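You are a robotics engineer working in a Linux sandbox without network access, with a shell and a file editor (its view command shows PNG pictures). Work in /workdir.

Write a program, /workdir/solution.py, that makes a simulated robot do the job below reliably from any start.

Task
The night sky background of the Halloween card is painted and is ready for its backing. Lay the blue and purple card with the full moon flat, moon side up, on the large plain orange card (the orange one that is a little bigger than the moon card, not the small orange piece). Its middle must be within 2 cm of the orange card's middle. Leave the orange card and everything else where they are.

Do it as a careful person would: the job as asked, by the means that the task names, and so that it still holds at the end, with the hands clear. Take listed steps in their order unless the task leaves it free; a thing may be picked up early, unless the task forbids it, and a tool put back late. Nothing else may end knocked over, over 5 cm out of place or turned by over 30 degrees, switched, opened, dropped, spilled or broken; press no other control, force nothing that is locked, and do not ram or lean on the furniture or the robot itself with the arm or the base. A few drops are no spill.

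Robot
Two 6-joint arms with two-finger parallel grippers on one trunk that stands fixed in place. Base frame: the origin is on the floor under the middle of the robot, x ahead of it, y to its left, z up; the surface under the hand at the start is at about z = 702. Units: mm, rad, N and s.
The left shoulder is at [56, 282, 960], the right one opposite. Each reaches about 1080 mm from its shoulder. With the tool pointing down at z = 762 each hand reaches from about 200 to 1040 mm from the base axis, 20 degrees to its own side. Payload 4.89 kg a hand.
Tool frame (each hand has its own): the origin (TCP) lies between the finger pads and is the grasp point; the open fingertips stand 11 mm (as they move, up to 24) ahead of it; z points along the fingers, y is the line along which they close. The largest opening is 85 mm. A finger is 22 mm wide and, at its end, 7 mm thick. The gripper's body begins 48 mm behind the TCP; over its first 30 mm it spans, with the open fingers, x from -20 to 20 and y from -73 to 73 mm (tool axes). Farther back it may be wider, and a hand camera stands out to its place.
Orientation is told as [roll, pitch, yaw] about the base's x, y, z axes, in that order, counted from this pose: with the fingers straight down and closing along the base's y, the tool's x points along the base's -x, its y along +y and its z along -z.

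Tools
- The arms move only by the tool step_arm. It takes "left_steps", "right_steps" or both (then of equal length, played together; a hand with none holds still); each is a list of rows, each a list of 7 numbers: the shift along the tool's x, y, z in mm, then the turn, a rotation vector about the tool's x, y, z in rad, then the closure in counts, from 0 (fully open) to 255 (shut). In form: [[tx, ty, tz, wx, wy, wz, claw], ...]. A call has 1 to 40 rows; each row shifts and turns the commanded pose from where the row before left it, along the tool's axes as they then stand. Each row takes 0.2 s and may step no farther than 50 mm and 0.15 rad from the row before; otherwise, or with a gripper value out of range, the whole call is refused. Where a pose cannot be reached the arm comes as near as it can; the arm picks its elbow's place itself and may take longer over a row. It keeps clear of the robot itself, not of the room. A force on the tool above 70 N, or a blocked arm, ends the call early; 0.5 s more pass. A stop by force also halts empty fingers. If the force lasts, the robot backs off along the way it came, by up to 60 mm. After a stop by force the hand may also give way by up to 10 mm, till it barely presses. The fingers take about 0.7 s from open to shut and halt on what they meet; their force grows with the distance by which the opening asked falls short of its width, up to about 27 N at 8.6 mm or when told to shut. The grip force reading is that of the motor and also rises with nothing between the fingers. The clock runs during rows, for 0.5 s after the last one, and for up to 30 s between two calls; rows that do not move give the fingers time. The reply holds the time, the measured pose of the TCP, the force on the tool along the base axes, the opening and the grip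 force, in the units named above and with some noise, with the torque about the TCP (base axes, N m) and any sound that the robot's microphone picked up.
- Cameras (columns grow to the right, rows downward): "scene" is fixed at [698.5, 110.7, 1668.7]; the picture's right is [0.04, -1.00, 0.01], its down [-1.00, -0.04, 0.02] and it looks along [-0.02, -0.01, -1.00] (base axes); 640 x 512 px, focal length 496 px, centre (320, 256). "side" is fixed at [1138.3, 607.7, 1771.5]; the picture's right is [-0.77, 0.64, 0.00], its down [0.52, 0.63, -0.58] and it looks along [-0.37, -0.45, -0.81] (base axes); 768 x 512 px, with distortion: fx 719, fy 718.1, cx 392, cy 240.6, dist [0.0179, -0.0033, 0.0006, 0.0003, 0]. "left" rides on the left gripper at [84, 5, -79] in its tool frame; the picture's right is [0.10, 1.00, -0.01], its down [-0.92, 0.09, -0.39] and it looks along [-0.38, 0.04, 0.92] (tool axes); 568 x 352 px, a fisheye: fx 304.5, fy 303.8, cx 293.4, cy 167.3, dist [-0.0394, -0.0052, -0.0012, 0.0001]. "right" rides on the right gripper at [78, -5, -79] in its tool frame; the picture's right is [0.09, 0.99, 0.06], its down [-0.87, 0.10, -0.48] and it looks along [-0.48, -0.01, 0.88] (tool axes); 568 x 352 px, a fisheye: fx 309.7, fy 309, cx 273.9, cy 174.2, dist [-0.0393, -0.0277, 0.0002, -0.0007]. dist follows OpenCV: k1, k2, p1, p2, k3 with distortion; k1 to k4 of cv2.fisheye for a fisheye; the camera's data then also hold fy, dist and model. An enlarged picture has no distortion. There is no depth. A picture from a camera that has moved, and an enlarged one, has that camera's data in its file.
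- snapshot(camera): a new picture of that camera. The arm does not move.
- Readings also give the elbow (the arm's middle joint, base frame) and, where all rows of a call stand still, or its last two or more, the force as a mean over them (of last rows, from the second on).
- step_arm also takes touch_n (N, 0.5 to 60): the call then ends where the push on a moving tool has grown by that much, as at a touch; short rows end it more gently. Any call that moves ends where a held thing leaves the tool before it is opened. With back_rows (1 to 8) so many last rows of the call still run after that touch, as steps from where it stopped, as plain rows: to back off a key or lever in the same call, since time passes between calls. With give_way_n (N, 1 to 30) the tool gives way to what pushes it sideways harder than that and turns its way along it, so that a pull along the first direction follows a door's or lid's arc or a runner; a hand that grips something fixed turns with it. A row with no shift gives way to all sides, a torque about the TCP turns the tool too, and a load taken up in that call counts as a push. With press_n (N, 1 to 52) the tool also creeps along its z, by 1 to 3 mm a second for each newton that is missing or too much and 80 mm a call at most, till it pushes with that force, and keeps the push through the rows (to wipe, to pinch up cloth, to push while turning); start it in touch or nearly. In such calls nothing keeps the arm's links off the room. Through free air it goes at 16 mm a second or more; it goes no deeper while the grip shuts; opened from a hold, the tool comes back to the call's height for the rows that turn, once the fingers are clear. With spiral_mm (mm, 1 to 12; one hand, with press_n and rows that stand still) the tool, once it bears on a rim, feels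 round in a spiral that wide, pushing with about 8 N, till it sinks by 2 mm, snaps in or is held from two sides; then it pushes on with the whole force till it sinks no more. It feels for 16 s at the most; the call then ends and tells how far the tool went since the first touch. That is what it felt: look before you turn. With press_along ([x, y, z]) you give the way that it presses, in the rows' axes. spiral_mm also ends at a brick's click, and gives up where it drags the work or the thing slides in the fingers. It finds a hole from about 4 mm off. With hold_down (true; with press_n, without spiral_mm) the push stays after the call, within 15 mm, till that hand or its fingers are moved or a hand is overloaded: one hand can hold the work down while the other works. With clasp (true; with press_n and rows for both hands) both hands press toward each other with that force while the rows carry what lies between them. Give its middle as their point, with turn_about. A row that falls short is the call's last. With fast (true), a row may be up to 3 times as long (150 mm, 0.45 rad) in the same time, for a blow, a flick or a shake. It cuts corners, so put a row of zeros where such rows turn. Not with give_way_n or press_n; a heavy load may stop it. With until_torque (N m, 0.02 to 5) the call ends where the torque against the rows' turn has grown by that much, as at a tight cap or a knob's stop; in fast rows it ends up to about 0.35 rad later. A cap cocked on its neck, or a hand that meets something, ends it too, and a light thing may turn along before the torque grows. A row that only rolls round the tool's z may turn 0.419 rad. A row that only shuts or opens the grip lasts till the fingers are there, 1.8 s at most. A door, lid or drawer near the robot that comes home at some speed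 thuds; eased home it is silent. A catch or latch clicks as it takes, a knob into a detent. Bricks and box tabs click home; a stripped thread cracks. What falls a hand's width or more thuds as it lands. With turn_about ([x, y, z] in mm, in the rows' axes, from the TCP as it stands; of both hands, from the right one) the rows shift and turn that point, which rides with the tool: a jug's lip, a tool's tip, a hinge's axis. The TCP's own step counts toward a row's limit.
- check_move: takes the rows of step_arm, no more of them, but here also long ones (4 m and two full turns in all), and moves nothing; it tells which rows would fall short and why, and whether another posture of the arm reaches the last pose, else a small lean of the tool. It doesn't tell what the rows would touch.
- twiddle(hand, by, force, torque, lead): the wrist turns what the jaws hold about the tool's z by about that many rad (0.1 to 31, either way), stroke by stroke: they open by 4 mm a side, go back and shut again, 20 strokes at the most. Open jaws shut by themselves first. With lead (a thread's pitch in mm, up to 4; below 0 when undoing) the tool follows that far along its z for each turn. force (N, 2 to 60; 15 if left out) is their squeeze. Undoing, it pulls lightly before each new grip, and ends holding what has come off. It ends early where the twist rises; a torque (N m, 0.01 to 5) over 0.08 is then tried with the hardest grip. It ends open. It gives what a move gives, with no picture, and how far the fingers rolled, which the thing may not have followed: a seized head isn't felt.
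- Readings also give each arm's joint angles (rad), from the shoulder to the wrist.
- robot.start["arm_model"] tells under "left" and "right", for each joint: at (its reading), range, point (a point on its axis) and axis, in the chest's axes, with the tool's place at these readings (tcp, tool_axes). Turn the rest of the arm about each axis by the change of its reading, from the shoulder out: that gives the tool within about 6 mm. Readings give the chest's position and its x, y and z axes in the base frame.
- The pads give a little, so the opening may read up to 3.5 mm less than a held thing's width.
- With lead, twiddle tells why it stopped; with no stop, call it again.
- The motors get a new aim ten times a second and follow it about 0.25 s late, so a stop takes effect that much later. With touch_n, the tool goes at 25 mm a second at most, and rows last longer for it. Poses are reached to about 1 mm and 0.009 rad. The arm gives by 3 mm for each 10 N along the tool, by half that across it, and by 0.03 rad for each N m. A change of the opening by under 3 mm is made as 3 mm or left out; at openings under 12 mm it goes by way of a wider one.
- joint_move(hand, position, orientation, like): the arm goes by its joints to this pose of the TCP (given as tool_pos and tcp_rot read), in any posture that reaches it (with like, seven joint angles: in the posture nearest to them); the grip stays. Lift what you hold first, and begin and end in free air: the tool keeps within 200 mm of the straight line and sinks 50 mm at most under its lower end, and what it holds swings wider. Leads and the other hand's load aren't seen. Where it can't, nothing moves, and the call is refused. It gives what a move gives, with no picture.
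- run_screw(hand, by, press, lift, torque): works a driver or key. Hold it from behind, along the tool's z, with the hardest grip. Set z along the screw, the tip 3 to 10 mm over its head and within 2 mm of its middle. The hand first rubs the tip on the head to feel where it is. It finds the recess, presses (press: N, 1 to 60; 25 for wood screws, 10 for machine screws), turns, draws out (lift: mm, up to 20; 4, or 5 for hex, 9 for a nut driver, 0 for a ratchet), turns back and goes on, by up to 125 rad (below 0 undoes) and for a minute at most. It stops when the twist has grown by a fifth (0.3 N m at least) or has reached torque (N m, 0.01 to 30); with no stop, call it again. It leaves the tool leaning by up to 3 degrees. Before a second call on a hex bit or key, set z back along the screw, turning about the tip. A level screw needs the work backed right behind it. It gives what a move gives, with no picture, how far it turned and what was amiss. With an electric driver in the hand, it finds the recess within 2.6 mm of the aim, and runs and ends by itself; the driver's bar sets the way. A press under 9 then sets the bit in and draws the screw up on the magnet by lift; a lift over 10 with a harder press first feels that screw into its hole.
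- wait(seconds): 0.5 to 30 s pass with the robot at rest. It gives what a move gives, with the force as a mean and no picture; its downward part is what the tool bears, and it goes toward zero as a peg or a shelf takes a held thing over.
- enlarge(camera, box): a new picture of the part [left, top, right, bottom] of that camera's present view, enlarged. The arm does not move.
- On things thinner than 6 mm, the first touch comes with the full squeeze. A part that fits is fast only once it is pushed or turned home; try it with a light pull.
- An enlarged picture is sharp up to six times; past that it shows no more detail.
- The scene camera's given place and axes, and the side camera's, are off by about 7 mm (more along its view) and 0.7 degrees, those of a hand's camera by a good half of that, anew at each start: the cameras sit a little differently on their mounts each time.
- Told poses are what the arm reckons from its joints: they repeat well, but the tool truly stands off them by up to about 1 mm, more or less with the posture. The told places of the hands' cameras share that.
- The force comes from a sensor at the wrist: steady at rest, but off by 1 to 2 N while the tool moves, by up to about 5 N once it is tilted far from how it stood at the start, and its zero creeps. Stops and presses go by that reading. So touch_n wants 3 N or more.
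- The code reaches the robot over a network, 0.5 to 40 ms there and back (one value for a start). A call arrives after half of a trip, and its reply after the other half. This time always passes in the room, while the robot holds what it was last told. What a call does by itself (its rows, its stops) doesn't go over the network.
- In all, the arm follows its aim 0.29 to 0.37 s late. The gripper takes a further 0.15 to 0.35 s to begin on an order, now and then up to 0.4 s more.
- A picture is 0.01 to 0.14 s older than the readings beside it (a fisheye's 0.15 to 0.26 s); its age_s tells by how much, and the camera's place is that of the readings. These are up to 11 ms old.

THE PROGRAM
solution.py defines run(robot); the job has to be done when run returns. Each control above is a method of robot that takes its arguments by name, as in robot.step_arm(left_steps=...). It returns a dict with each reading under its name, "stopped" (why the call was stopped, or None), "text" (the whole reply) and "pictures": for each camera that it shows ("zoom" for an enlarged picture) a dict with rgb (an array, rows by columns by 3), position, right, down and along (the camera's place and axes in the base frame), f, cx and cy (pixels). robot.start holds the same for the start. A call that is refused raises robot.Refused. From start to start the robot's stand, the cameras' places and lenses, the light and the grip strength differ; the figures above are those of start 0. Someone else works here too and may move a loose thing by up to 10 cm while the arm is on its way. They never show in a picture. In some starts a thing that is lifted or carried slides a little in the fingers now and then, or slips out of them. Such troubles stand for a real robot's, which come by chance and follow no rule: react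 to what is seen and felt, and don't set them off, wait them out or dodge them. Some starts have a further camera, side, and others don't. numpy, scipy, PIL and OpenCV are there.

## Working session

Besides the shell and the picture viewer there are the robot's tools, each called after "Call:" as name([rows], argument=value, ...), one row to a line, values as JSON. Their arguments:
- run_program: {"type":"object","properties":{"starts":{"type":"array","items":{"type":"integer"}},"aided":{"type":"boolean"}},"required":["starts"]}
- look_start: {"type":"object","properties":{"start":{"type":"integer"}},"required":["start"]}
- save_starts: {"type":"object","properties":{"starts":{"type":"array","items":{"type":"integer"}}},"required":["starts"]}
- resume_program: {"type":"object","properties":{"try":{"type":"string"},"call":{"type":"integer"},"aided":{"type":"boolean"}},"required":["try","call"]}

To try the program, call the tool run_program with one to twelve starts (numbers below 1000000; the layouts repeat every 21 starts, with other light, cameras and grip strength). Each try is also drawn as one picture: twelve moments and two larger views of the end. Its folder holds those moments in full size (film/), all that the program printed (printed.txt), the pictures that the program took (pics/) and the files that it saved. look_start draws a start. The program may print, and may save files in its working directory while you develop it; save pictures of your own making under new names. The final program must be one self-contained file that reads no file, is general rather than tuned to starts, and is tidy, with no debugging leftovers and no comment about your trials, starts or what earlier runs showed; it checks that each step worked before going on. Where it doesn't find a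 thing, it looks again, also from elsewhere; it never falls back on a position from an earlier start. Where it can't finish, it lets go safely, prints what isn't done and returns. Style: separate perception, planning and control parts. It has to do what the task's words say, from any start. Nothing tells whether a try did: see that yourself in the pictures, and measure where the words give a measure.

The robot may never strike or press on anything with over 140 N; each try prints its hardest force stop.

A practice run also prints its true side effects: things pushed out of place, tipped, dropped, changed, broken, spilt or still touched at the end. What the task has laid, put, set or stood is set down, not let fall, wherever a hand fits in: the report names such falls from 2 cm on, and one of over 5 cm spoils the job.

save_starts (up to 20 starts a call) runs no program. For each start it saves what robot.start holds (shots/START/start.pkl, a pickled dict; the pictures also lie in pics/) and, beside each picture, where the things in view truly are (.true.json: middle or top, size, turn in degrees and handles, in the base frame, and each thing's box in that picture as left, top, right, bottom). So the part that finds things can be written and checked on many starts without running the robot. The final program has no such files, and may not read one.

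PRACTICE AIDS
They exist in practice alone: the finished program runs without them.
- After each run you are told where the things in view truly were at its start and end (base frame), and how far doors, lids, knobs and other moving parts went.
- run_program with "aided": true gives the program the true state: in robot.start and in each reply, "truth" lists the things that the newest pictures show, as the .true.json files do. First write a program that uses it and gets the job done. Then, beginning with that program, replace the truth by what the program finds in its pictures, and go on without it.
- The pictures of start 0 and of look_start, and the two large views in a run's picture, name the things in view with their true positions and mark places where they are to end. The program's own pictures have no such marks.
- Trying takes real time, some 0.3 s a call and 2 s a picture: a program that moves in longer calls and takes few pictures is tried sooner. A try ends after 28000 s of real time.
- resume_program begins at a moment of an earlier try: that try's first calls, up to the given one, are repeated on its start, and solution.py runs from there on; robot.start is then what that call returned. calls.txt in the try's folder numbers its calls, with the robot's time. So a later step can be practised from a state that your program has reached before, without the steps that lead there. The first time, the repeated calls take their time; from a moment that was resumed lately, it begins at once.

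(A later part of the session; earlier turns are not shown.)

```bash
cd /workdir/dev && cat p3_ctrl.py dbg.py build.sh
```

```text
# ----------------------------------------------------------------- control

MOST_ROWS = 40
MOST_STEPS = 24
CARRY_HEIGHT = 14.0
FREE_HEIGHT = 230.0


class Hand:
    """Straight, guarded and pressing moves of one hand."""

    def __init__(self, robot, side):
        self.robot, self.side, self.reply = robot, side, robot.start
        self.reach = Reach(robot.start["arm_model"][side], np.array(robot.start["chest position"]))
        self.upright_joints = self.read("joint angles")
        self.opening = WIDE_OPEN

    def read(self, name):
        return np.array(self.reply[f"{self.side}_{name}"], float)

    @property
    def pose(self):
        return Pose(self.read("tool_pos"), Rotation.from_euler("xyz", self.read("tcp_rot")).as_matrix() @ TOOL_DOWN)

    def rows(self, poses, pace):
        """The rows that lead from the first pose through the others, pace mm at a time."""
        rows = []
        claw = round(255 * (1 - self.opening / WIDE_OPEN))
        for a, b in zip(poses, poses[1:]):
            shift, spin = b.position - a.position, Rotation.from_matrix(a.axes.T @ b.axes).as_rotvec()
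            count = int(max(np.linalg.norm(shift) / pace, np.linalg.norm(spin) / min(pace / 100, 0.14))) + 1
            for i in range(count):
                axes = a.axes @ Rotation.from_rotvec(spin * i / count).as_matrix()
                rows.append([*(shift @ axes / count).tolist(), *(spin / count).tolist(), claw])
        return rows

    def play(self, rows, **options):
        """Run rows; False if they were stopped."""
        for first in range(0, len(rows), MOST_ROWS):
            self.reply = self.robot.step_arm(**{f"{self.side}_steps": rows[first:first + MOST_ROWS]}, **options)
            if self.reply["stopped"]:
                return False
        return True

    def try_move(self, *poses, pace=40.0, **options):
        """Go through poses in straight lines; whether the last one was reached."""
        done = self.play(self.rows([self.pose, *poses], pace), **options)
        return done and np.linalg.norm(self.pose.position - poses[-1].position) < 6

    def move(self, *poses, pace=40.0):
        if not self.try_move(*poses, pace=pace):
            raise Trouble(f"the {self.side} hand did not get through: {self.reply['stopped'] or 'out of reach'}")

    def feel(self, *poses):
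        """A slow move that ends at a light touch; whether it got through."""
        return self.try_move(*poses, pace=5.0, touch_n=8)

    def rise(self, height):
        self.try_move(self.pose.shifted(height * UP))

    def grip(self, opening):
        self.opening = opening
        self.play(self.rows([self.pose] * 4, 1.0))

    def touch_down(self, pose, doubt):
        """Set the fingertips down at a pose whose height is known to within doubt."""
        self.move(pose.shifted((doubt + 30) * UP), pose.shifted((doubt + 5) * UP))
        above, below = pose.shifted(doubt * UP), pose.shifted(-doubt * UP)
        if self.play(self.rows([self.pose, above, below], 2.0), touch_n=3.5):
            raise Trouble("the fingertips met no surface where one was seen")

    def press_through(self, poses, force):
        """Lead the fingertips from where they stand along the poses, pressing down."""
        down = (-UP @ self.pose.axes).tolist()
        poses = [pose.shifted((self.pose.position[2] - poses[0].position[2]) * UP) for pose in poses]
        self.play(self.rows([self.pose] * 4 + poses, 6.0), press_n=force, press_along=down)

    def swing(self, pose, like):
        """Change to the posture nearest to the given joint angles, in free air."""
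        self.reply = self.robot.joint_move(
            hand=self.side, position=pose.position.tolist(), like=like.tolist(),
            orientation=Rotation.from_matrix(pose.axes @ TOOL_DOWN).as_euler("xyz").tolist())
        if self.reply["stopped"] or np.sign(self.read("joint angles")[5]) != np.sign(like[5]):
            raise Trouble(f"the {self.side} arm could not change its posture")

    def swing_level(self, pose):
        """Point the tool level with the forearm above it, where the table is not in its way."""
        like = self.read("joint angles")
        like[4:] = like[1] + like[3] - np.pi / 2, -np.pi / 2, -np.pi / 2
        self.swing(pose, like)

    def swing_upright(self, pose):
        self.swing(pose, self.upright_joints)


class Job:
    """Looks, takes the step that the scene calls for, and looks again."""

    def __init__(self, robot):
        self.robot = robot
        self.left, self.right = Hand(robot, "left"), Hand(robot, "right")
        self.fixed_cameras = [c for c in ("scene", "side") if c in robot.start["pictures"]]
        self.mounts = {}
        self.scene = None

    def view(self, camera):
        picture = self.robot.snapshot(camera=camera)["pictures"][camera]
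        return View(picture, camera, self.mounts.get(camera, np.zeros(6)))

    def view_from(self, hand, xy, z, **how):
        hand.opening = WIDE_OPEN
        hand.move(viewpoint(hand.reach, xy, z, **how))
        return self.view(hand.side)

    def search_views(self, z, around):
        """Views of the whole work: from the fixed cameras, then from the left hand, here and there."""
        for camera in self.fixed_cameras:
            yield self.view(camera)
        for shift in ([0, 0], [-60, 120], [-60, -120]):
            yield self.view_from(self.left, around + shift, z, distance=FREE_HEIGHT)

    def search(self, paint, name, z, around):
        for view in self.search_views(z, around):
            sighting = find_card(view, paint, z, around, 550)
            if sighting:
                return sighting
        raise Trouble(f"the {name} card was not found")

    def sight_orange(self):
        """The orange card as seen by all cameras, by those of the hands from several sides."""
        z = self.left.pose.position[2] - FREE_HEIGHT
        between = (self.left.pose.position + self.right.pose.position)[:2] / 2
        card = self.search(ORANGE, "orange", z, between).card
        sightings = []

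        def note(view):
            sighting = find_card(view, ORANGE, card.z, card.middle, 220)
            if sighting:
                sightings.append(sighting)
            return adjust(sightings)[0] if len(sightings) > 1 else card

        for camera in self.fixed_cameras:
            card = note(self.view(camera))
        card = note(self.view_from(self.right, card.middle, card.z, distance=FREE_HEIGHT))
        self.right.move(self.resting_pose(card))
        for yaw, distance in ((-70, 190), (0, 220), (70, 170)):
            card = note(self.view_from(self.left, card.middle, card.z, yaw=rad(yaw), distance=distance))
        return sightings

    @staticmethod
    def resting_pose(orange):
        return Pose(at_height(orange.middle + [0, -380], orange.z + FREE_HEIGHT), TOOL_DOWN)

    def survey(self):
        """Find the cards, the table and the mat, and with them the errors of the cameras' mounts."""
        for _ in range(3):
            sightings = self.sight_orange()
            if sum(s.view.camera == "left" for s in sightings) > 1 and adjust(sightings)[2] < 1.2:
                break
            self.left.move(Pose(np.array(self.robot.start["left_tool_pos"]), TOOL_DOWN))
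        else:
            raise Trouble("the views of the orange card don't agree")
        orange = adjust(sightings)[0]
        bare = orange.middle + [30, 170]
        views = [self.view_from(self.left, bare + [x, -60], orange.z, distance=FREE_HEIGHT) for x in (-150, -60)]
        table = find_table_edge(views, Edge(orange.middle, 0.0), orange.z, (-220, -30), (-120, 320))
        if table is None:
            raise Trouble("the table's edge was not found")
        bare = table.place(90.0, table.along(bare))
        self.left.opening = SPREAD
        probe = stance(bare, orange.z, 0.0)
        self.left.touch_down(probe, 22)
        z = orange.z + self.left.pose.position[2] - probe.position[2]
        self.left.rise(60)
        orange, self.mounts, _ = adjust(sightings, z)
        views = [view.remounted(self.mounts["left"]) for view in views]
        table = find_table_edge(views, table, z, (-20, 20), (-120, 320)) or table
        for depth in (200.0, 280.0, 140.0):
            view = self.view_from(self.left, table.place(depth, table.along(bare)), z, distance=FREE_HEIGHT)
            mat = find_mat_edge(view, table, z, (100, 400), (0, 340))
            if mat:
                break
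        else:
            raise Trouble("the mat's edge was not found")
        moon = self.search(NIGHT_SKY, "moon", z + MAT_HEIGHT, mat.place(140.0, 250.0)).card
        closer = find_card(self.view_from(self.left, moon.middle, moon.z), NIGHT_SKY, moon.z, moon.middle, 250)
        self.scene = Scene(orange, closer.card if closer else moon, table, mat)

    def look(self, expected):
        """Bring the scene up to date, beginning where the moon card is expected."""
        scene = self.scene
        first = self.view_from(self.left, expected, scene.z)
        if abs(scene.mat.depth(expected)) < 150:
            along = scene.mat.along(expected)
            scene.mat = find_mat_edge(first, scene.mat, scene.z, (-70, 70), (along - 200, along + 130)) or scene.mat
        for view in chain([first], self.search_views(scene.z, expected)):
            moon = find_card_again(view, NIGHT_SKY, replace(scene.moon, middle=expected, z=scene.z + 3), 350)
            if moon:
                z = scene.z + MAT_HEIGHT * np.interp(scene.mat.depth(moon.middle), [-moon.length * 0.7, 0], [0, 1])
                scene.moon = find_card_again(view, NIGHT_SKY, replace(moon, z=z), 130) or replace(moon, z=z)
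                scene.orange = find_card_again(view, ORANGE, scene.orange, 220) or scene.orange
                return
        raise Trouble("the moon card was lost from sight")

    def slide(self, stroke):
        """Make a stroke, unless the card was moved meanwhile; where the card should be then."""
        hand, moon = self.left, self.scene.moon
        hand.opening = stroke.opening
        if stroke.feel_at:
            hand.touch_down(stroke.feel_at, 8)
            level = (hand.pose.position[2] - stroke.feel_at.position[2] - 1.2) * UP
            start, end = (pose.shifted(level) for pose in stroke.poses)
            hand.move(hand.pose.shifted(25 * UP), start.shifted(25 * UP), start.shifted(8 * UP), pace=25.0)
            hand.feel(start)
        else:
            hand.touch_down(stroke.poses[0], 9)
        in_place = still_there(self.view("left"), moon)
        if in_place and stroke.feel_at:
            hand.try_move(start, end, pace=3.0, touch_n=30)
        elif in_place:
            hand.press_through(stroke.poses, stroke.force)
        travel = (hand.pose.position - stroke.poses[0].position)[:2]
        hand.rise(30)
        return moon.middle + travel

    def watch(self, like):
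        """Find the moon card while the left hand is at it, and keep track of the orange card."""
        for camera in ["right"] + self.fixed_cameras:
            view = self.view(camera)
            moon = find_card_again(view, NIGHT_SKY, like, 300)
            if moon:
                self.scene.orange = find_card_again(view, ORANGE, self.scene.orange, 220) or self.scene.orange
                return moon
        return None

    def transfer(self):
        """Take the overhanging card by its faces and lay it on the orange card."""
        scene, hand = self.scene, self.left
        pinch = plan_pinch(scene)
        beside = beside_card(scene.table, pinch)
        aloft = pinch.shifted(FREE_HEIGHT * UP + at_height(40 * scene.table.inward, 0))
        hand.opening = 26.0
        hand.move(Pose(aloft.position, TOOL_DOWN))
        hand.swing_level(aloft)
        between = (scene.moon.middle + 2 * scene.orange.middle) / 3
        self.right.move(viewpoint(self.right.reach, between, scene.z, scene.table.yaw + np.pi / 2, 260.0, rad(15)))
        hand.move(beside.shifted(90 * UP))
        if hand.feel(beside):
            seen = self.watch(scene.moon)
            if (seen is None or np.linalg.norm(seen.middle - scene.moon.middle) < 10) and hand.feel(pinch):
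                hand.grip(0.0)
                self.carry(pinch)
                hand.grip(26.0)
                beside = beside_card(scene.table, hand.pose)
        hand.move(beside, pace=15.0)
        hand.move(beside.shifted(100 * UP), aloft)
        self.right.move(self.resting_pose(scene.orange))
        hand.swing_upright(Pose(aloft.position, TOOL_DOWN))

    def carry(self, pinch):
        """Carry the pinched card low along the table's edge and set it down."""
        scene, hand = self.scene, self.left
        lift = CARRY_HEIGHT * UP
        lay = plan_lay(scene, scene.moon, pinch)
        if not hand.try_move(pinch.shifted(lift), lay.shifted(lift), pace=10.0):
            return
        held = self.watch(replace(scene.moon, z=hand.pose.position[2]))
        if held and held.depth(hand.pose.position) > -20:
            lay = plan_lay(scene, held, hand.pose)
        if hand.feel(lay.shifted(lift)):
            hand.feel(lay)

    def work(self):
        self.survey()
        scene = self.scene
        for _ in range(MOST_STEPS):
            if overlap(scene) > 0.08:
                stroke = plan_square_up(scene)
                if stroke is None:
                    return
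            elif scene.mat.depth(scene.moon.corners).max() > 1:
                stroke = plan_on_mat(scene, self.left.reach)
            elif not can_pinch(scene):
                stroke = plan_on_table(scene)
            else:
                print("Step: lay the card on the orange card")
                self.transfer()
                self.look(scene.orange.middle - 20 * scene.table.inward)
                continue
            print("Step:", stroke.purpose)
            self.look(self.slide(stroke))


def run(robot):
    job = Job(robot)
    try:
        job.work()
    except (Trouble, robot.Refused) as trouble:
        print("Not done:", trouble)


# DEBUG
np.set_printoptions(precision=1,suppress=True,linewidth=200)
_T={}
def _truth(r):
    t=r.get('truth') or []
    if isinstance(t,dict): t=t['things']
    out=''
    for x in t:
        _T[x['name']]=x
        if x['name']=='night sky card': out+=f" M{x['centre']} y{(x['yaw']+180)%180-90:.0f} t{x['tilt']} {x['foot_top_z']}"
        if x['name']=='orange backing card': out+=f" O{x['centre'][:2]} y{(x['yaw']+180)%180-90:.0f}"
        if x['name']=='purple ink pad': out+=f" ink{x['centre'][:2]}"
    return out.replace('.0','')
class _Log:
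    def __init__(s,r): s._r=r; s.start=r.start; s.Refused=r.Refused; s.n=0; print('start',_truth(r.start))
    def __getattr__(s,name):
        f=getattr(s._r,name)
        def g(**k):
            r=f(**k); s.n+=1
            if name in('step_arm','joint_move'):
                h=k.get('hand') or ('left' if 'left_steps' in k else 'right')
                o={a[:5]:b for a,b in k.items() if a in('touch_n','press_n')}
                print(f"   {s.n} {r['time_s']}s {h[0]} {o or ''} p{r[h+'_tool_pos']} F{r[h+'_ft_force']} T{r[h+'_wrist_torque']} q4 {r[h+'_joint angles'][3]} q6 {r[h+'_joint angles'][5]}",_truth(r),(r['stopped'] or '')[11:75])
            else: print(f"   {s.n} {name} {k.get('camera')}",_truth(r))
            return r
        return g
def _c(c): return None if c is None else f"{c.middle} y{np.degrees(c.yaw):.1f} {c.length:.1f}x{c.width:.1f} z{c.z:.1f}"
def _wrap(name):
    f=getattr(Job,name)
    def g(self,*a,**k):
        r=f(self,*a,**k); s=self.scene
        print(' ',name.upper(),'M',_c(r if name=='watch' else s.moon),'O',_c(s.orange),'mat %.1f %.1f'%(s.mat.depth(np.array([700,100.])),np.degrees(s.mat.yaw)),'tab %.1f %.1f'%(s.table.depth(s.orange.middle),np.degrees(s.table.yaw)))
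        return r
    setattr(Job,name,g)
for _n in('survey','look','watch'): _wrap(_n)
_run=run
def run(robot): _run(_Log(robot))
#!/bin/bash
cd /workdir/dev; cat p0_head.py p1_perc.py p2_plan.py p3_ctrl.py "$@" > ../solution.py; python3 -c "import sys; sys.path.insert(0,'/workdir'); sys.dont_write_bytecode=True; import solution"; wc -l ../solution.py
```

```bash
cd /workdir/runs; grep -v -E '^   [0-9]+ ' 007_start20/printed.txt | cut -c1-230; ls 007_start20 007_start0
```

```text
start  M[906, 158, 832] y22 t0 [832, 832] O[520, -87] y12 ink[820, -226]
  SURVEY M [906.2 157.3] y22.6 149.3x112.5 z831.7 O [520.  -86.9] y11.8 155.6x121.5 z825.7 mat -30.8 -3.2 tab 90.0 -3.3
Step: turn the card on the mat
  LOOK M [861.4 123.7] y21.5 149.3x112.5 z831.7 O [520.  -86.9] y11.8 155.6x121.5 z825.7 mat -30.8 -3.2 tab 90.0 -3.3
Step: turn the card on the mat
  LOOK M [786.2 116.8] y12.8 149.3x112.5 z831.7 O [520.  -86.9] y11.8 155.6x121.5 z825.7 mat -31.0 -3.1 tab 90.0 -3.3
Step: drag the card off the mat
  LOOK M [642.5 123.4] y10.8 149.3x112.5 z826.7 O [515.6 -87.7] y12.3 155.6x121.5 z825.7 mat -27.8 -3.2 tab 85.7 -3.3
Step: push the card clear of the mat
  LOOK M [637.4 106.1] y11.7 149.3x112.5 z826.2 O [519.7 -85.7] y12.0 155.6x121.5 z825.7 mat -31.9 -3.2 tab 89.7 -3.3
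Step: push the card clear of the mat
  LOOK M [630.5  85.7] y12.1 149.3x112.5 z825.9 O [520.1 -86.2] y12.2 155.6x121.5 z825.7 mat -31.7 -3.0 tab 90.1 -3.3
Step: push the card clear of the mat
  LOOK M [627.1  72.7] y12.0 149.3x112.5 z825.7 O [520.6 -86.7] y12.2 155.6x121.5 z825.7 mat -32.5 -3.0 tab 90.6 -3.3
Step: push the card to the table's edge
  LOOK M [618.9  70. ] y12.0 149.3x112.5 z825.7 O [515.2 -88.8] y12.0 155.6x121.5 z825.7 mat -32.5 -3.0 tab 85.3 -3.3
Step: push the card to the table's edge
  LOOK M [604.2  67.7] y12.0 149.3x112.5 z825.7 O [515.3 -89.4] y11.9 155.6x121.5 z825.7 mat -32.5 -3.0 tab 85.5 -3.3
Step: push the card to the table's edge
  LOOK M [582.6  65.2] y12.5 149.3x112.5 z825.7 O [515.5 -87.3] y11.8 155.6x121.5 z825.7 mat -32.5 -3.0 tab 85.6 -3.3
Step: push the card to the table's edge
  LOOK M [563.1  63.4] y12.1 149.3x112.5 z825.7 O [513.4 -89.1] y12.0 155.6x121.5 z825.7 mat -32.5 -3.0 tab 83.6 -3.3
Step: push the card to the table's edge
  LOOK M [563.1  63.7] y12.0 149.3x112.5 z825.7 O [513.8 -87.1] y11.8 155.6x121.5 z825.7 mat -32.5 -3.0 tab 83.8 -3.3
Step: push the card to the table's edge
  LOOK M [542.4  58.5] y13.0 149.3x112.5 z825.7 O [514.3 -88.6] y11.8 155.6x121.5 z825.7 mat -32.5 -3.0 tab 84.4 -3.3
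Step: push the card to the table's edge
  LOOK M [536.3  58.9] y12.9 149.3x112.5 z825.7 O [513.9 -88.6] y11.9 155.6x121.5 z825.7 mat -32.5 -3.0 tab 84.0 -3.3
Step: push the card to the table's edge
  LOOK M [532.4  57.4] y13.3 149.3x112.5 z825.7 O [513. -90.] y12.0 155.6x121.5 z825.7 mat -32.5 -3.0 tab 83.3 -3.3
Step: push the card to the table's edge
  LOOK M [533.9  58.6] y13.1 149.3x112.5 z825.7 O [513.4 -90.2] y11.6 155.6x121.5 z825.7 mat -32.5 -3.0 tab 83.7 -3.3
Step: push the card to the table's edge
  LOOK M [530.9  59. ] y13.1 149.3x112.5 z825.7 O [515.5 -88.3] y11.9 155.6x121.5 z825.7 mat -32.5 -3.0 tab 85.6 -3.3
Step: push the card to the table's edge
  LOOK M [512.7  57. ] y12.7 149.3x112.5 z825.7 O [511.7 -88.4] y12.2 155.6x121.5 z825.7 mat -32.5 -3.0 tab 81.8 -3.3
Step: push the card to the table's edge
  LOOK M [515.2  58.2] y12.8 149.3x112.5 z825.7 O [513.6 -87.3] y11.8 155.6x121.5 z825.7 mat -32.5 -3.0 tab 83.7 -3.3
Step: push the card to the table's edge
  LOOK M [499.3  56.2] y12.4 149.3x112.5 z825.7 O [514.3 -86.8] y11.9 155.6x121.5 z825.7 mat -32.5 -3.0 tab 84.4 -3.3
Step: push the card to the table's edge
  LOOK M [482.7  53.1] y11.3 149.3x112.5 z825.7 O [512.9 -89.4] y11.6 155.6x121.5 z825.7 mat -32.5 -3.0 tab 83.1 -3.3
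Step: lay the card on the orange card
  WATCH M [492.1  52.4] y12.3 149.3x112.5 z825.7 O [523.  -86.7] y11.7 155.6x121.5 z825.7 mat -32.5 -3.0 tab 93.0 -3.3
  WATCH M [490.3 -89.3] y17.6 149.3x112.5 z840.9 O [523.4 -86.6] y11.7 155.6x121.5 z825.7 mat -32.5 -3.0 tab 93.4 -3.3
  LOOK M [488.6 -96.5] y14.4 149.3x112.5 z825.7 O [520.6 -89.2] y11.6 155.6x121.5 z825.7 mat -32.5 -3.0 tab 90.7 -3.3
Step: square the card up
  LOOK M [516.8 -88.8] y10.6 149.3x112.5 z825.7 O [522.7 -86.2] y10.6 155.6x121.5 z825.7 mat -32.5 -3.0 tab 92.7 -3.3
Step: square the card up
  LOOK M [520.2 -89.5] y10.4 149.3x112.5 z825.7 O [522.7 -86.2] y10.6 155.6x121.5 z825.7 mat -32.5 -3.0 tab 92.7 -3.3
007_start0:
calls.txt
film
film.png
pics
printed.txt
solution.py

007_start20:
calls.txt
film
film.png
pics
printed.txt
solution.py
```

```bash
cd /workdir/runs; cut -c1-260 007_start0/printed.txt | sed -n '20,130p'
```

```text
   19 25.6s l  p[646.8, 137.3, 783.7] F[-0.2, -0.2, -0.4] T[0.01, -0.04, 0.01] q4 1.96 q6 1.681  M[956, 228, 708] y60 t0 [707, 708] O[640, -33] y-7 ink[915, -113] 
   20 27.3s l  p[736.3, 140.3, 933.3] F[0.3, 0.2, -0.1] T[-0.02, 0.04, 0.0] q4 1.283 q6 1.573  M[956, 228, 708] y60 t0 [707, 708] O[640, -33] y-7 ink[915, -113] 
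   21 snapshot left  M[956, 228, 708] y60 t0 [707, 708] O[640, -33] y-7 ink[915, -113]
   22 snapshot scene  M[956, 228, 708] y60 t0 [707, 708] O[640, -33] y-7 ink[915, -113]
   23 29.3s l  p[940.4, 229.7, 878.0] F[0.5, -0.1, 0.5] T[0.0, 0.07, 0.0] q4 0.305 q6 1.571  M[956, 228, 708] y60 t0 [707, 708] O[640, -33] y-7 
   24 snapshot left  M[956, 228, 708] y60 t0 [707, 708] O[640, -33] y-7
  SURVEY M [956.2 228.3] y60.3 134.8x103.4 z708.4 O [640.5 -32.1] y-7.3 138.4x107.9 z702.4 mat -113.7 1.8 tab 76.8 2.2
Step: turn the card on the mat
   25 31.2s l  p[958.7, 229.8, 744.4] F[-0.1, -0.5, 0.1] T[0.07, 0.02, 0.04] q4 0.901 q6 1.766  M[956, 228, 708] y60 t0 [707, 708] O[640, -33] y-7 
   26 34.0s l {'touch': 3.5} p[958.8, 228.9, 729.6] F[-0.2, -0.3, 1.0] T[0.01, -0.02, 0.02] q4 0.892 q6 1.77  M[956, 228, 708] y60 t0 [707, 708] O[640, -33] y-7 row 12 (left hand): the force on the tool changed by as much as 
   27 snapshot left  M[956, 228, 708] y60 t0 [707, 708] O[640, -33] y-7
   28 40.5s l {'press': 5.0} p[863.3, 164.5, 729.2] F[1.1, 0.2, 5.7] T[-0.05, 0.03, 0.01] q4 1.299 q6 1.295  M[863, 167, 708] y-6 t0 [707, 708] O[640, -33] y-7 ink[915, -113] 
   29 41.3s l  p[862.4, 164.0, 756.3] F[0.4, 0.3, -0.2] T[-0.1, 0.09, -0.03] q4 1.306 q6 1.295  M[862, 167, 708] y-6 t0 [707, 708] O[640, -33] y-7 ink[915, -113] 
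   30 43.4s l  p[841.9, 164.9, 872.4] F[0.3, -0.4, -0.1] T[0.05, 0.04, 0.0] q4 0.948 q6 1.569  M[862, 167, 708] y-6 t0 [707, 708] O[640, -33] y-7 ink[915, -113] 
   31 snapshot left  M[862, 167, 708] y-6 t0 [707, 708] O[640, -33] y-7 ink[915, -113]
  LOOK M [862.4 166.5] y-6.2 134.8x103.4 z708.4 O [640.5 -32.1] y-7.3 138.4x107.9 z702.4 mat -112.8 2.3 tab 76.8 2.2
Step: drag the card off the mat
   32 45.1s l  p[884.4, 163.5, 744.6] F[-0.2, -0.3, 0.0] T[0.02, -0.01, 0.04] q4 1.216 q6 1.665  M[862, 167, 708] y-6 t0 [707, 708] O[640, -33] y-7 ink[915, -113] 
   33 48.0s l {'touch': 3.5} p[885.0, 164.8, 729.7] F[-0.3, -0.6, 0.9] T[0.09, -0.01, 0.04] q4 1.22 q6 1.66  M[862, 167, 708] y-6 t0 [707, 708] O[640, -33] y-7 row 12 (left hand): the force on the tool changed by as much as 
   34 snapshot left  M[862, 167, 708] y-6 t0 [707, 708] O[640, -33] y-7
   35 56.0s l {'press': 5.0} p[702.3, 156.8, 727.7] F[1.3, -0.2, 3.6] T[0.08, 0.07, 0.0] q4 1.822 q6 1.686  M[679, 159, 705] y-6 t2 [702, 708] O[640, -33] y-7 ink[867, -107] 
   36 56.8s l  p[702.3, 156.2, 754.7] F[0.1, -0.3, -1.0] T[0.04, -0.02, 0.02] q4 1.827 q6 1.684  M[679, 159, 705] y-6 t2 [702, 708] O[640, -33] y-7 ink[867, -107] 
   37 58.3s l  p[659.6, 158.9, 873.6] F[0.2, -0.1, -0.5] T[0.01, 0.03, -0.01] q4 1.623 q6 1.574  M[679, 159, 705] y-6 t2 [702, 708] O[640, -33] y-7 ink[867, -107] 
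   38 snapshot left  M[679, 159, 705] y-6 t2 [702, 708] O[640, -33] y-7 ink[867, -107]
  LOOK M [678.5 159.9] y-6.4 134.8x103.4 z704.4 O [637.8 -31.9] y-6.8 138.4x107.9 z702.4 mat -47.0 5.5 tab 74.1 2.2
Step: drag the card off the mat
   39 60.1s l  p[701.3, 157.9, 744.2] F[0.0, -0.2, 0.1] T[0.02, 0.02, 0.02] q4 1.82 q6 1.71  M[679, 159, 705] y-6 t2 [702, 708] O[640, -33] y-7 ink[867, -107] 
   40 63.1s l {'touch': 3.5} p[701.1, 157.7, 728.3] F[0.0, -0.6, 1.0] T[0.07, 0.04, 0.03] q4 1.82 q6 1.698  M[679, 159, 705] y-6 t3 [702, 708] O[640, -33] y-7 ink[867, -107] row 12 (left hand): the force on the tool changed by as much as 
   41 snapshot left  M[679, 159, 705] y-6 t3 [702, 708] O[640, -33] y-7 ink[867, -107]
   42 67.2s l {'press': 5.0} p[633.1, 151.1, 723.9] F[2.9, 0.3, 5.9] T[0.02, -0.05, 0.04] q4 1.997 q6 1.733  M[617, 152, 702] y-6 t0 [702, 702] O[640, -33] y-7 ink[867, -107] 
   43 68.0s l  p[632.0, 151.1, 751.4] F[0.0, -0.5, -0.7] T[0.05, -0.02, 0.03] q4 2.004 q6 1.733  M[616, 152, 702] y-6 t0 [702, 702] O[640, -33] y-7 ink[867, -107] 
   44 69.5s l  p[590.4, 153.9, 873.1] F[0.4, 0.1, -0.3] T[-0.02, 0.05, -0.01] q4 1.82 q6 1.567  M[616, 152, 702] y-6 t0 [702, 702] O[640, -33] y-7 ink[867, -107] 
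   45 snapshot left  M[616, 152, 702] y-6 t0 [702, 702] O[640, -33] y-7 ink[867, -107]
  LOOK M [615.8 152.9] y-5.8 134.8x103.4 z702.4 O [637.3 -32.3] y-7.1 138.4x107.9 z702.4 mat -46.3 5.5 tab 73.5 2.2
Step: push the card to the table's edge
   46 71.3s l  p[690.0, 145.6, 737.9] F[0.2, -0.3, 0.4] T[0.02, 0.08, 0.03] q4 1.861 q6 1.623  M[616, 152, 702] y-6 t0 [702, 702] O[640, -33] y-7 ink[867, -107] 
   47 74.0s l {'touch': 3.5} p[690.1, 145.2, 724.0] F[0.1, -0.1, 0.3] T[0.05, 0.02, 0.04] q4 1.855 q6 1.623  M[616, 152, 702] y-6 t0 [702, 702] O[640, -33] y-7 ink[867, -107] row 11 (left hand): the force on the tool changed by as much as 
   48 snapshot left  M[616, 152, 702] y-6 t0 [702, 702] O[640, -33] y-7 ink[867, -107]
   49 76.7s l {'press': 8.0} p[660.6, 137.7, 723.7] F[2.8, -0.1, 8.2] T[0.09, 0.0, 0.0] q4 1.927 q6 1.641  M[594, 153, 702] y-5 t0 [702, 702] O[640, -33] y-7 ink[867, -107] 
   50 77.5s l  p[658.9, 137.6, 749.5] F[-0.1, -0.3, -0.5] T[0.03, -0.02, 0.0] q4 1.936 q6 1.639  M[594, 154, 702] y-5 t0 [702, 702] O[640, -33] y-7 ink[867, -107] 
   51 79.0s l  p[566.3, 145.9, 872.8] F[0.3, -0.2, -0.7] T[0.03, 0.04, 0.0] q4 1.874 q6 1.569  M[594, 154, 702] y-5 t0 [702, 702] O[640, -33] y-7 ink[867, -107] 
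   52 snapshot left  M[594, 154, 702] y-5 t0 [702, 702] O[640, -33] y-7 ink[867, -107]
  LOOK M [593.2 154.1] y-5.5 134.8x103.4 z702.4 O [637.3 -32.1] y-7.4 138.4x107.9 z702.4 mat -46.3 5.5 tab 73.5 2.2
Step: lay the card on the orange card
   53 80.8s l  p[563.7, 183.4, 933.9] F[0.3, -0.7, -0.4] T[0.09, 0.04, -0.01] q4 1.854 q6 1.573  M[594, 154, 702] y-5 t0 [702, 702] O[640, -33] y-7 ink[867, -107] 
   54 84.4s l  p[563.5, 183.7, 933.8] F[-0.2, -1.2, -0.4] T[-0.13, 0.03, 0.17] q4 2.398 q6 -0.894  M[594, 154, 702] y-5 t0 [702, 702] O[640, -33] y-7 ink[867, -107] 
   55 88.2s r  p[626.3, -57.9, 948.4] F[0.5, 0.3, -0.6] T[-0.01, 0.09, 0.01] q4 1.593 q6 1.318  M[594, 154, 702] y-5 t0 [702, 702] O[640, -33] y-7 ink[867, -107] 
   56 89.9s l  p[506.0, 250.4, 794.2] F[-1.0, -0.8, -0.2] T[-0.09, 0.07, 0.17] q4 2.615 q6 -0.585  M[594, 154, 702] y-5 t0 [702, 702] O[640, -33] y-7 ink[867, -107] 
   57 94.3s l {'touch': 8} p[507.4, 251.7, 703.0] F[-0.5, -0.9, 0.0] T[-0.09, 0.09, 0.14] q4 2.499 q6 -0.579  M[594, 154, 702] y-5 t0 [702, 702] O[640, -33] y-7 ink[867, -107] 
   58 snapshot right  M[594, 154, 702] y-5 t0 [702, 702] O[640, -33] y-7 ink[867, -107]
  WATCH M [591.5 155.1] y-5.7 134.8x103.4 z702.4 O [639.  -33.1] y-7.3 138.4x107.9 z702.4 mat -46.3 5.5 tab 75.2 2.2
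   59 98.1s l {'touch': 8} p[523.1, 183.3, 704.1] F[-0.6, -0.5, -0.7] T[-0.14, 0.0, 0.1] q4 2.417 q6 -0.894  M[594, 154, 702] y-5 t0 [702, 702] O[640, -33] y-7 ink[867, -107] 
   60 99.9s l  p[523.1, 183.3, 704.1] F[-0.3, -0.9, -0.5] T[-0.13, 0.02, 0.12] q4 2.417 q6 -0.894  M[593, 154, 705] y-5 t0 [704, 705] O[640, -33] y-7 ink[867, -107] 
   61 104.7s l  p[531.2, 1.4, 717.0] F[-0.4, -0.3, -0.5] T[-0.12, 0.04, 0.05] q4 2.138 q6 -1.417  M[603, -27, 718] y-3 t0 [717, 718] O[640, -33] y-7 ink[867, -107] 
   62 snapshot right  M[603, -27, 718] y-3 t0 [717, 719] O[640, -33] y-7 ink[867, -107]
  WATCH M [600.7 -26.4] y-2.7 134.8x103.4 z717.0 O [639.  -33.2] y-7.2 138.4x107.9 z702.4 mat -46.3 5.5 tab 75.2 2.2
   63 105.9s l {'touch': 8} p[531.6, 5.3, 718.5] F[-0.4, -0.9, -0.9] T[-0.17, -0.01, 0.14] q4 2.152 q6 -1.278  M[602, -28, 720] y-6 t1 [719, 720] O[640, -33] y-7 ink[867, -107] 
   64 107.2s l {'touch': 8} p[531.9, 5.3, 704.6] F[-0.6, -1.2, -0.3] T[-0.11, 0.03, 0.18] q4 2.136 q6 -1.278  M[602, -28, 706] y-6 t0 [705, 706] O[640, -33] y-7 ink[867, -107] 
   65 108.8s l  p[531.9, 5.3, 704.5] F[-0.4, -1.2, -0.1] T[-0.11, 0.04, 0.17] q4 2.136 q6 -1.278  M[602, -28, 702] y-6 t0 [702, 703] O[640, -33] y-7 ink[867, -107] 
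   66 110.4s l  p[516.5, 74.4, 705.1] F[-0.2, -1.4, -0.4] T[-0.12, 0.02, 0.16] q4 2.286 q6 -1.093  M[602, -28, 702] y-6 t0 [702, 703] O[640, -33] y-7 ink[867, -107] 
   67 112.6s l  p[563.0, 183.9, 933.0] F[-0.5, -0.9, -0.7] T[-0.14, 0.0, 0.13] q4 2.398 q6 -0.89  M[602, -28, 702] y-6 t0 [702, 703] O[640, -33] y-7 ink[867, -107] 
   68 116.5s r  p[639.2, -412.8, 930.7] F[0.2, 0.3, 0.1] T[-0.04, 0.03, 0.02] q4 1.799 q6 1.569  M[602, -28, 702] y-6 t0 [702, 703] O[640, -33] y-7 ink[867, -107] 
   69 120.1s l  p[563.5, 183.7, 934.1] F[0.3, -0.2, 0.0] T[0.01, 0.04, -0.01] q4 1.857 q6 1.573  M[602, -28, 702] y-6 t0 [702, 703] O[640, -33] y-7 ink[867, -107] 
   70 122.1s l  p[599.0, -35.2, 872.3] F[0.2, 0.3, 0.0] T[-0.05, 0.01, 0.0] q4 1.447 q6 1.569  M[602, -28, 702] y-6 t0 [702, 703] O[640, -33] y-7 ink[867, -107] 
   71 snapshot left  M[602, -28, 702] y-6 t0 [702, 703] O[640, -33] y-7 ink[867, -107]
  LOOK M [603.4 -27.6] y-6.2 134.8x103.4 z702.4 O [640.4 -32.2] y-7.8 138.4x107.9 z702.4 mat -55.1 5.6 tab 76.6 2.2
Step: square the card up
   72 124.1s l  p[591.8, 88.2, 736.7] F[0.1, -0.5, 0.1] T[0.05, 0.04, 0.03] q4 2.033 q6 1.669  M[602, -28, 702] y-6 t0 [702, 703] O[640, -33] y-7 ink[867, -107] 
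   73 126.7s l {'touch': 3.5} p[591.3, 87.7, 724.1] F[-0.1, -0.1, 0.4] T[0.02, -0.02, 0.02] q4 2.025 q6 1.677  M[602, -28, 702] y-6 t0 [702, 703] O[640, -33] y-7 ink[867, -107] row 10 (left hand): the force on the tool changed by as much as 
   74 129.0s l  p[531.1, -19.3, 731.0] F[-0.2, -0.2, 0.1] T[0.01, 0.0, 0.0] q4 1.951 q6 1.754  M[602, -28, 702] y-6 t0 [702, 703] O[640, -33] y-7 ink[867, -107] 
   75 130.0s l {'touch': 8} p[533.1, -20.0, 723.1] F[0.1, -0.4, -0.3] T[0.02, 0.03, 0.02] q4 1.939 q6 1.751  M[602, -28, 702] y-6 t0 [702, 703] O[640, -33] y-7 ink[867, -107] 
   76 snapshot left  M[602, -28, 702] y-6 t0 [702, 703] O[640, -33] y-7 ink[867, -107]
   77 133.7s l {'touch': 30} p[572.7, -25.2, 724.2] F[-1.3, -0.2, 3.2] T[0.02, 0.05, 0.01] q4 1.843 q6 1.751  M[628, -31, 703] y-6 t1 [702, 705] O[652, -32] y-5 ink[867, -107] 
   78 134.5s l  p[573.1, -25.3, 753.1] F[0.4, -0.4, -0.3] T[0.05, 0.06, 0.0] q4 1.85 q6 1.752  M[628, -31, 702] y-6 t0 [702, 703] O[652, -32] y-5 ink[867, -107] 
   79 135.9s l  p[623.0, -33.2, 872.2] F[0.2, -0.3, -0.5] T[0.02, 0.03, -0.01] q4 1.382 q6 1.571  M[628, -31, 702] y-6 t0 [702, 703] O[652, -32] y-5 ink[867, -107] 
   80 snapshot left  M[628, -31, 702] y-6 t0 [702, 703] O[652, -32] y-5 ink[867, -107]
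  LOOK M [627.7 -31.1] y-5.9 134.8x103.4 z702.4 O [649.6 -31.4] y-5.7 138.4x107.9 z702.4 mat -50.3 6.0 tab 85.9 2.2
Step: square the card up
   81 138.0s l  p[593.0, 84.7, 737.3] F[0.2, -0.1, 0.1] T[0.01, 0.07, 0.02] q4 2.018 q6 1.691  M[628, -31, 702] y-6 t0 [702, 703] O[652, -32] y-5 ink[867, -107] 
   82 140.5s l {'touch': 3.5} p[591.2, 83.4, 723.9] F[0.6, -0.8, 0.6] T[0.08, 0.06, 0.04] q4 2.016 q6 1.693  M[628, -31, 702] y-6 t0 [702, 703] O[652, -32] y-5 ink[867, -107] row 10 (left hand): the force on the tool changed by as much as 
   83 142.8s l  p[557.3, -23.6, 730.7] F[0.3, 0.0, 0.0] T[-0.02, 0.05, 0.0] q4 1.878 q6 1.765  M[628, -31, 702] y-6 t0 [702, 703] O[652, -32] y-5 ink[867, -107] 
   84 143.8s l {'touch': 8} p[558.5, -23.5, 723.4] F[-0.1, 0.1, -0.5] T[-0.04, 0.0, 0.0] q4 1.873 q6 1.763  M[628, -31, 702] y-6 t0 [702, 703] O[652, -32] y-5 ink[867, -107] 
   85 snapshot left  M[628, -31, 702] y-6 t0 [702, 703] O[652, -32] y-5 ink[867, -107]
   86 146.4s l {'touch': 30} p[581.7, -25.3, 724.0] F[-2.9, 0.2, 3.2] T[0.0, -0.07, 0.03] q4 1.819 q6 1.761  M[646, -32, 705] y-6 t2 [702, 708] O[657, -32] y-6 ink[867, -107] 
   87 147.3s l  p[582.1, -24.8, 752.3] F[0.4, -0.2, -0.9] T[0.0, 0.01, 0.01] q4 1.827 q6 1.759  M[646, -32, 702] y-6 t0 [702, 703] O[657, -32] y-6 ink[867, -107] 
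   88 148.7s l  p[632.2, -32.4, 873.2] F[0.5, -0.4, 0.2] T[0.06, 0.08, -0.02] q4 1.356 q6 1.569  M[646, -32, 702] y-6 t0 [702, 703] O[657, -32] y-6 ink[867, -107] 
   89 snapshot left  M[646, -32, 702] y-6 t0 [702, 703] O[657, -32] y-6 ink[867, -107]
  LOOK M [646.9 -31.2] y-6.0 134.8x103.4 z702.4 O [649.6 -31.4] y-5.7 138.4x107.9 z702.4 mat -53.2 5.7 tab 85.9 2.2
```

```bash
cd /workdir/runs; cut -c1-230 007_start20/printed.txt | sed -n '38,125p' | grep -v snapshot
```

```text
   34 43.9s l {'press': 5.0} p[784.1, 115.7, 854.2] F[1.7, 0.0, 3.4] T[-0.03, 0.12, 0.03] q4 1.55 q6 1.471  M[788, 115, 832] y13 t0 [832, 832] O[520, -87] y12 
   35 44.7s l  p[783.8, 115.5, 881.6] F[0.3, -0.1, 0.5] T[0.0, 0.04, 0.01] q4 1.534 q6 1.471  M[788, 115, 832] y13 t0 [832, 832] O[520, -87] y12 
   36 46.4s l  p[762.5, 115.4, 995.5] F[0.3, -0.3, -0.6] T[0.04, 0.05, -0.01] q4 1.028 q6 1.573  M[788, 115, 832] y13 t0 [832, 832] O[520, -87] y12 
  LOOK M [786.2 116.8] y12.8 149.3x112.5 z831.7 O [520.  -86.9] y11.8 155.6x121.5 z825.7 mat -31.0 -3.1 tab 90.0 -3.3
Step: drag the card off the mat
   38 48.2s l  p[810.1, 122.1, 868.3] F[0.6, -0.6, 1.0] T[0.08, 0.11, 0.07] q4 1.431 q6 1.649  M[788, 115, 832] y13 t0 [832, 832] O[520, -87] y12 
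   39 50.9s l {'touch': 3.5} p[810.4, 121.9, 854.2] F[0.3, -0.6, 1.2] T[0.04, 0.02, 0.08] q4 1.433 q6 1.658  M[788, 115, 832] y13 t0 [832, 832] O[520, -87] y12 row 11 (left hand): the force on the tool changed by as much as 
   41 59.1s l {'press': 5.0} p[616.1, 132.3, 848.1] F[2.2, -1.1, 3.9] T[0.08, 0.02, 0.04] q4 2.026 q6 1.674  M[646, 123, 826] y11 t0 [826, 826] O[520, -87] y12 
   42 60.0s l  p[614.5, 132.7, 875.7] F[0.6, 0.1, 0.3] T[-0.03, 0.07, 0.01] q4 2.012 q6 1.67  M[646, 123, 826] y11 t0 [826, 826] O[520, -87] y12 
   43 61.4s l  p[572.3, 127.6, 995.8] F[-0.2, -0.1, -0.5] T[0.03, -0.02, -0.03] q4 1.667 q6 1.567  M[646, 123, 826] y11 t0 [826, 826] O[520, -87] y12 ink[820, -226] 
  LOOK M [642.5 123.4] y10.8 149.3x112.5 z826.7 O [515.6 -87.7] y12.3 155.6x121.5 z825.7 mat -27.8 -3.2 tab 85.7 -3.3
Step: push the card clear of the mat
   45 64.6s l  p[641.5, 183.2, 862.1] F[0.5, 0.2, 1.4] T[0.02, 0.04, 0.0] q4 1.888 q6 1.168  M[646, 123, 826] y11 t0 [826, 826] O[520, -87] y12 
   46 67.2s l {'touch': 3.5} p[641.4, 183.0, 847.6] F[0.0, 0.9, 1.7] T[-0.07, 0.0, 0.0] q4 1.901 q6 1.161  M[646, 123, 826] y11 t0 [826, 826] O[520, -87] y12 row 10 (left hand): the force on the tool changed by as much as 
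   48 70.4s l {'press': 8.0} p[620.5, 138.3, 847.4] F[2.0, 4.7, 8.2] T[-0.03, -0.07, 0.01] q4 1.93 q6 1.169  M[639, 105, 826] y12 t0 [825, 826] O[520, -87] y12 
   49 71.3s l  p[618.7, 136.1, 873.5] F[-0.2, 0.7, 0.1] T[-0.1, -0.04, 0.01] q4 1.909 q6 1.169  M[639, 104, 826] y12 t0 [826, 826] O[520, -87] y12 
   50 74.1s l  p[601.7, 78.9, 997.0] F[0.4, 0.3, -0.3] T[-0.02, 0.07, -0.01] q4 1.517 q6 1.571  M[639, 104, 826] y12 t0 [826, 826] O[520, -87] y12 ink[820, -226] 
  LOOK M [637.4 106.1] y11.7 149.3x112.5 z826.2 O [519.7 -85.7] y12.0 155.6x121.5 z825.7 mat -31.9 -3.2 tab 89.7 -3.3
Step: push the card clear of the mat
   52 77.3s l  p[634.5, 165.9, 860.8] F[0.2, 0.6, 1.1] T[-0.05, 0.0, 0.0] q4 1.904 q6 1.159  M[639, 104, 826] y12 t0 [826, 826] O[520, -87] y12 
   53 80.1s l {'touch': 3.5} p[635.7, 165.8, 847.5] F[0.4, 0.7, 1.4] T[-0.1, -0.01, 0.01] q4 1.908 q6 1.169  M[639, 104, 826] y12 t0 [826, 826] O[520, -87] y12 row 11 (left hand): the force on the tool changed by as much as 
   55 82.7s l {'press': 8.0} p[623.1, 136.3, 847.4] F[1.5, 4.0, 7.3] T[0.0, -0.12, 0.03] q4 1.923 q6 1.182  M[632, 85, 826] y12 t0 [825, 826] O[520, -87] y12 
   56 83.6s l  p[621.5, 134.8, 874.1] F[0.2, 1.0, 0.4] T[-0.14, 0.02, -0.02] q4 1.904 q6 1.176  M[632, 85, 826] y12 t0 [826, 826] O[520, -87] y12 
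   57 86.4s l  p[605.1, 76.6, 995.4] F[0.0, 0.5, 0.2] T[-0.05, 0.0, -0.01] q4 1.504 q6 1.569  M[632, 85, 826] y12 t0 [826, 826] O[520, -87] y12 ink[820, -226] 
  LOOK M [630.5  85.7] y12.1 149.3x112.5 z825.9 O [520.1 -86.2] y12.2 155.6x121.5 z825.7 mat -31.7 -3.0 tab 90.1 -3.3
Step: push the card clear of the mat
   59 89.7s l  p[627.9, 145.3, 861.9] F[-0.3, 0.8, 1.1] T[-0.05, -0.05, 0.05] q4 1.904 q6 1.168  M[632, 85, 826] y12 t0 [826, 826] O[520, -87] y12 
   60 92.4s l {'touch': 3.5} p[627.9, 146.0, 847.8] F[-0.1, 0.2, 1.6] T[-0.02, 0.0, 0.03] q4 1.916 q6 1.176  M[632, 85, 826] y12 t0 [826, 826] O[520, -87] y12 row 11 (left hand): the force on the tool changed by as much as 
   62 94.7s l {'press': 8.0} p[621.9, 127.5, 847.6] F[1.4, 4.9, 7.7] T[0.03, 0.03, 0.01] q4 1.916 q6 1.173  M[628, 72, 826] y12 t0 [825, 826] O[520, -87] y12 
   63 95.5s l  p[621.3, 126.3, 874.5] F[0.0, 0.9, 0.9] T[-0.09, 0.01, 0.0] q4 1.899 q6 1.175  M[628, 72, 826] y12 t0 [826, 826] O[520, -87] y12 
   64 98.3s l  p[604.9, 67.2, 996.2] F[0.3, -0.3, -0.5] T[0.05, 0.05, -0.03] q4 1.482 q6 1.569  M[628, 72, 826] y12 t0 [826, 826] O[520, -87] y12 ink[820, -226] 
  LOOK M [627.1  72.7] y12.0 149.3x112.5 z825.7 O [520.6 -86.7] y12.2 155.6x121.5 z825.7 mat -32.5 -3.0 tab 90.6 -3.3
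Step: push the card to the table's edge
   66 100.2s l  p[707.1, 89.9, 861.4] F[0.7, -0.7, 1.5] T[0.07, 0.15, 0.09] q4 1.656 q6 1.787  M[628, 72, 826] y12 t0 [826, 826] O[520, -87] y12 ink[820, -226] 
   67 102.8s l {'touch': 3.5} p[707.3, 90.4, 847.5] F[0.1, -0.5, 0.7] T[0.1, 0.0, 0.1] q4 1.667 q6 1.794  M[628, 72, 826] y12 t0 [826, 826] O[520, -87] y12 ink[820, -226] row 11 (left hand): the force on the tool changed by as muc
   69 108.0s l {'press': 8.0} p[600.1, 102.8, 847.5] F[4.1, -1.1, 6.3] T[0.01, 0.06, 0.1] q4 1.97 q6 1.813  M[623, 71, 826] y12 t0 [826, 826] O[520, -87] y12 ink[820, -226] 
   70 108.9s l  p[598.3, 103.1, 873.9] F[0.3, -0.9, 0.5] T[0.09, 0.04, 0.07] q4 1.957 q6 1.812  M[623, 71, 826] y12 t0 [826, 826] O[520, -87] y12 ink[820, -226] 
   71 110.3s l  p[500.1, 86.0, 996.0] F[0.3, -0.4, 0.0] T[0.06, 0.07, 0.0] q4 1.775 q6 1.571  M[623, 71, 826] y12 t0 [826, 826] O[520, -87] y12 ink[820, -226] 
  LOOK M [618.9  70. ] y12.0 149.3x112.5 z825.7 O [515.2 -88.8] y12.0 155.6x121.5 z825.7 mat -32.5 -3.0 tab 85.3 -3.3
Step: push the card to the table's edge
   73 112.6s l  p[699.1, 86.9, 861.4] F[0.4, -1.0, 1.2] T[0.11, 0.09, 0.11] q4 1.674 q6 1.792  M[623, 71, 826] y12 t0 [826, 826] O[520, -87] y12 ink[820, -226] 
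   74 115.2s l {'touch': 3.5} p[699.3, 86.8, 847.3] F[0.4, -0.6, 1.4] T[0.07, 0.06, 0.07] q4 1.679 q6 1.796  M[623, 71, 826] y12 t0 [826, 826] O[520, -87] y12 ink[820, -226] row 11 (left hand): the force on the tool changed by as 
   76 120.0s l {'press': 8.0} p[599.1, 99.8, 847.8] F[4.7, -1.7, 7.9] T[0.14, -0.02, 0.07] q4 1.969 q6 1.813  M[608, 69, 826] y12 t0 [826, 826] O[520, -87] y12 ink[820, -226] 
   77 120.9s l  p[597.1, 99.9, 873.6] F[0.3, -1.0, 0.0] T[0.12, 0.01, 0.06] q4 1.957 q6 1.813  M[608, 69, 826] y12 t0 [826, 826] O[520, -87] y12 ink[820, -226] 
   78 122.3s l  p[499.9, 82.9, 997.0] F[-0.4, 0.5, -0.2] T[-0.06, -0.07, -0.01] q4 1.77 q6 1.573  M[608, 69, 826] y12 t0 [826, 826] O[520, -87] y12 ink[820, -226] 
  LOOK M [604.2  67.7] y12.0 149.3x112.5 z825.7 O [515.3 -89.4] y11.9 155.6x121.5 z825.7 mat -32.5 -3.0 tab 85.5 -3.3
Step: push the card to the table's edge
   80 124.5s l  p[683.8, 84.3, 860.2] F[0.5, -0.5, 0.5] T[0.08, 0.06, 0.05] q4 1.709 q6 1.799  M[608, 69, 826] y12 t0 [826, 826] O[520, -87] y12 ink[820, -226] 
   81 126.9s l {'touch': 3.5} p[684.4, 84.3, 847.6] F[0.3, -0.5, 0.8] T[0.04, 0.06, 0.07] q4 1.717 q6 1.805  M[608, 69, 826] y12 t0 [826, 826] O[520, -87] y12 ink[820, -226] row 9 (left hand): the force on the tool changed by as m
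   83 131.3s l {'press': 8.0} p[598.9, 98.7, 847.5] F[3.8, -0.9, 6.7] T[0.17, 0.0, 0.04] q4 1.97 q6 1.808  M[587, 65, 826] y13 t0 [826, 826] O[520, -87] y12 ink[820, -226] 
   84 132.2s l  p[597.4, 98.9, 874.0] F[0.5, -0.8, -0.1] T[0.11, 0.03, 0.07] q4 1.957 q6 1.805  M[587, 65, 826] y13 t0 [826, 826] O[520, -87] y12 ink[820, -226] 
   85 133.6s l  p[499.8, 81.1, 996.2] F[0.4, 0.2, -0.1] T[-0.02, 0.06, -0.02] q4 1.763 q6 1.578  M[587, 65, 826] y13 t0 [826, 826] O[520, -87] y12 ink[820, -226] 
  LOOK M [582.6  65.2] y12.5 149.3x112.5 z825.7 O [515.5 -87.3] y11.8 155.6x121.5 z825.7 mat -32.5 -3.0 tab 85.6 -3.3
Step: push the card to the table's edge
   87 135.6s l  p[661.9, 82.4, 861.4] F[0.3, -0.7, 0.6] T[0.08, 0.05, 0.07] q4 1.765 q6 1.806  M[587, 65, 826] y13 t0 [826, 826] O[520, -87] y12 ink[820, -226] 
   88 138.3s l {'touch': 3.5} p[662.1, 82.5, 847.6] F[0.1, -1.0, 1.2] T[0.1, 0.02, 0.09] q4 1.772 q6 1.805  M[587, 65, 826] y13 t0 [826, 826] O[520, -87] y12 ink[820, -226] row 11 (left hand): the force on the tool changed by as m
   90 142.2s l {'press': 8.0} p[600.0, 99.7, 847.6] F[4.2, -2.4, 7.7] T[0.14, -0.01, 0.1] q4 1.969 q6 1.815  M[569, 64, 826] y13 t0 [825, 826] O[520, -87] y12 ink[820, -226] 
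   91 143.0s l  p[598.5, 100.7, 873.9] F[0.5, -0.9, 0.3] T[0.12, 0.05, 0.06] q4 1.957 q6 1.812  M[569, 64, 826] y13 t0 [826, 826] O[520, -87] y12 ink[820, -226] 
   92 144.5s l  p[500.0, 81.2, 996.1] F[0.3, -0.4, -0.3] T[0.07, 0.04, -0.02] q4 1.766 q6 1.574  M[569, 64, 826] y13 t0 [826, 826] O[520, -87] y12 ink[820, -226] 
  LOOK M [563.1  63.4] y12.1 149.3x112.5 z825.7 O [513.4 -89.1] y12.0 155.6x121.5 z825.7 mat -32.5 -3.0 tab 83.6 -3.3
Step: push the card to the table's edge
   94 146.5s l  p[643.0, 80.2, 860.9] F[-0.1, -1.2, 0.3] T[0.15, -0.01, 0.11] q4 1.813 q6 1.803  M[569, 64, 826] y13 t0 [826, 826] O[520, -87] y12 ink[820, -226] 
   95 149.2s l {'touch': 3.5} p[642.8, 79.8, 847.9] F[0.6, -0.8, 1.4] T[0.07, 0.02, 0.09] q4 1.815 q6 1.813  M[569, 64, 826] y13 t0 [826, 826] O[520, -87] y12 ink[820, -226] row 11 (left hand): the force on the tool changed by as 
   97 152.2s l {'press': 8.0} p[599.2, 92.5, 847.7] F[3.9, -1.3, 6.8] T[-0.03, 0.05, 0.09] q4 1.958 q6 1.819  M[568, 64, 826] y13 t0 [826, 826] O[520, -87] y12 ink[820, -226] 
   98 153.1s l  p[597.7, 92.7, 873.3] F[0.3, -0.7, 0.0] T[0.08, 0.01, 0.07] q4 1.941 q6 1.817  M[568, 64, 826] y13 t0 [826, 826] O[520, -87] y12 ink[820, -226] 
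   99 154.5s l  p[499.4, 75.4, 995.9] F[-0.3, 0.1, -0.2] T[-0.01, -0.03, -0.03] q4 1.758 q6 1.576  M[568, 64, 826] y13 t0 [826, 826] O[520, -87] y12 ink[820, -226] 
  LOOK M [563.1  63.7] y12.0 149.3x112.5 z825.7 O [513.8 -87.1] y11.8 155.6x121.5 z825.7 mat -32.5 -3.0 tab 83.8 -3.3
Step: push the card to the table's edge
```

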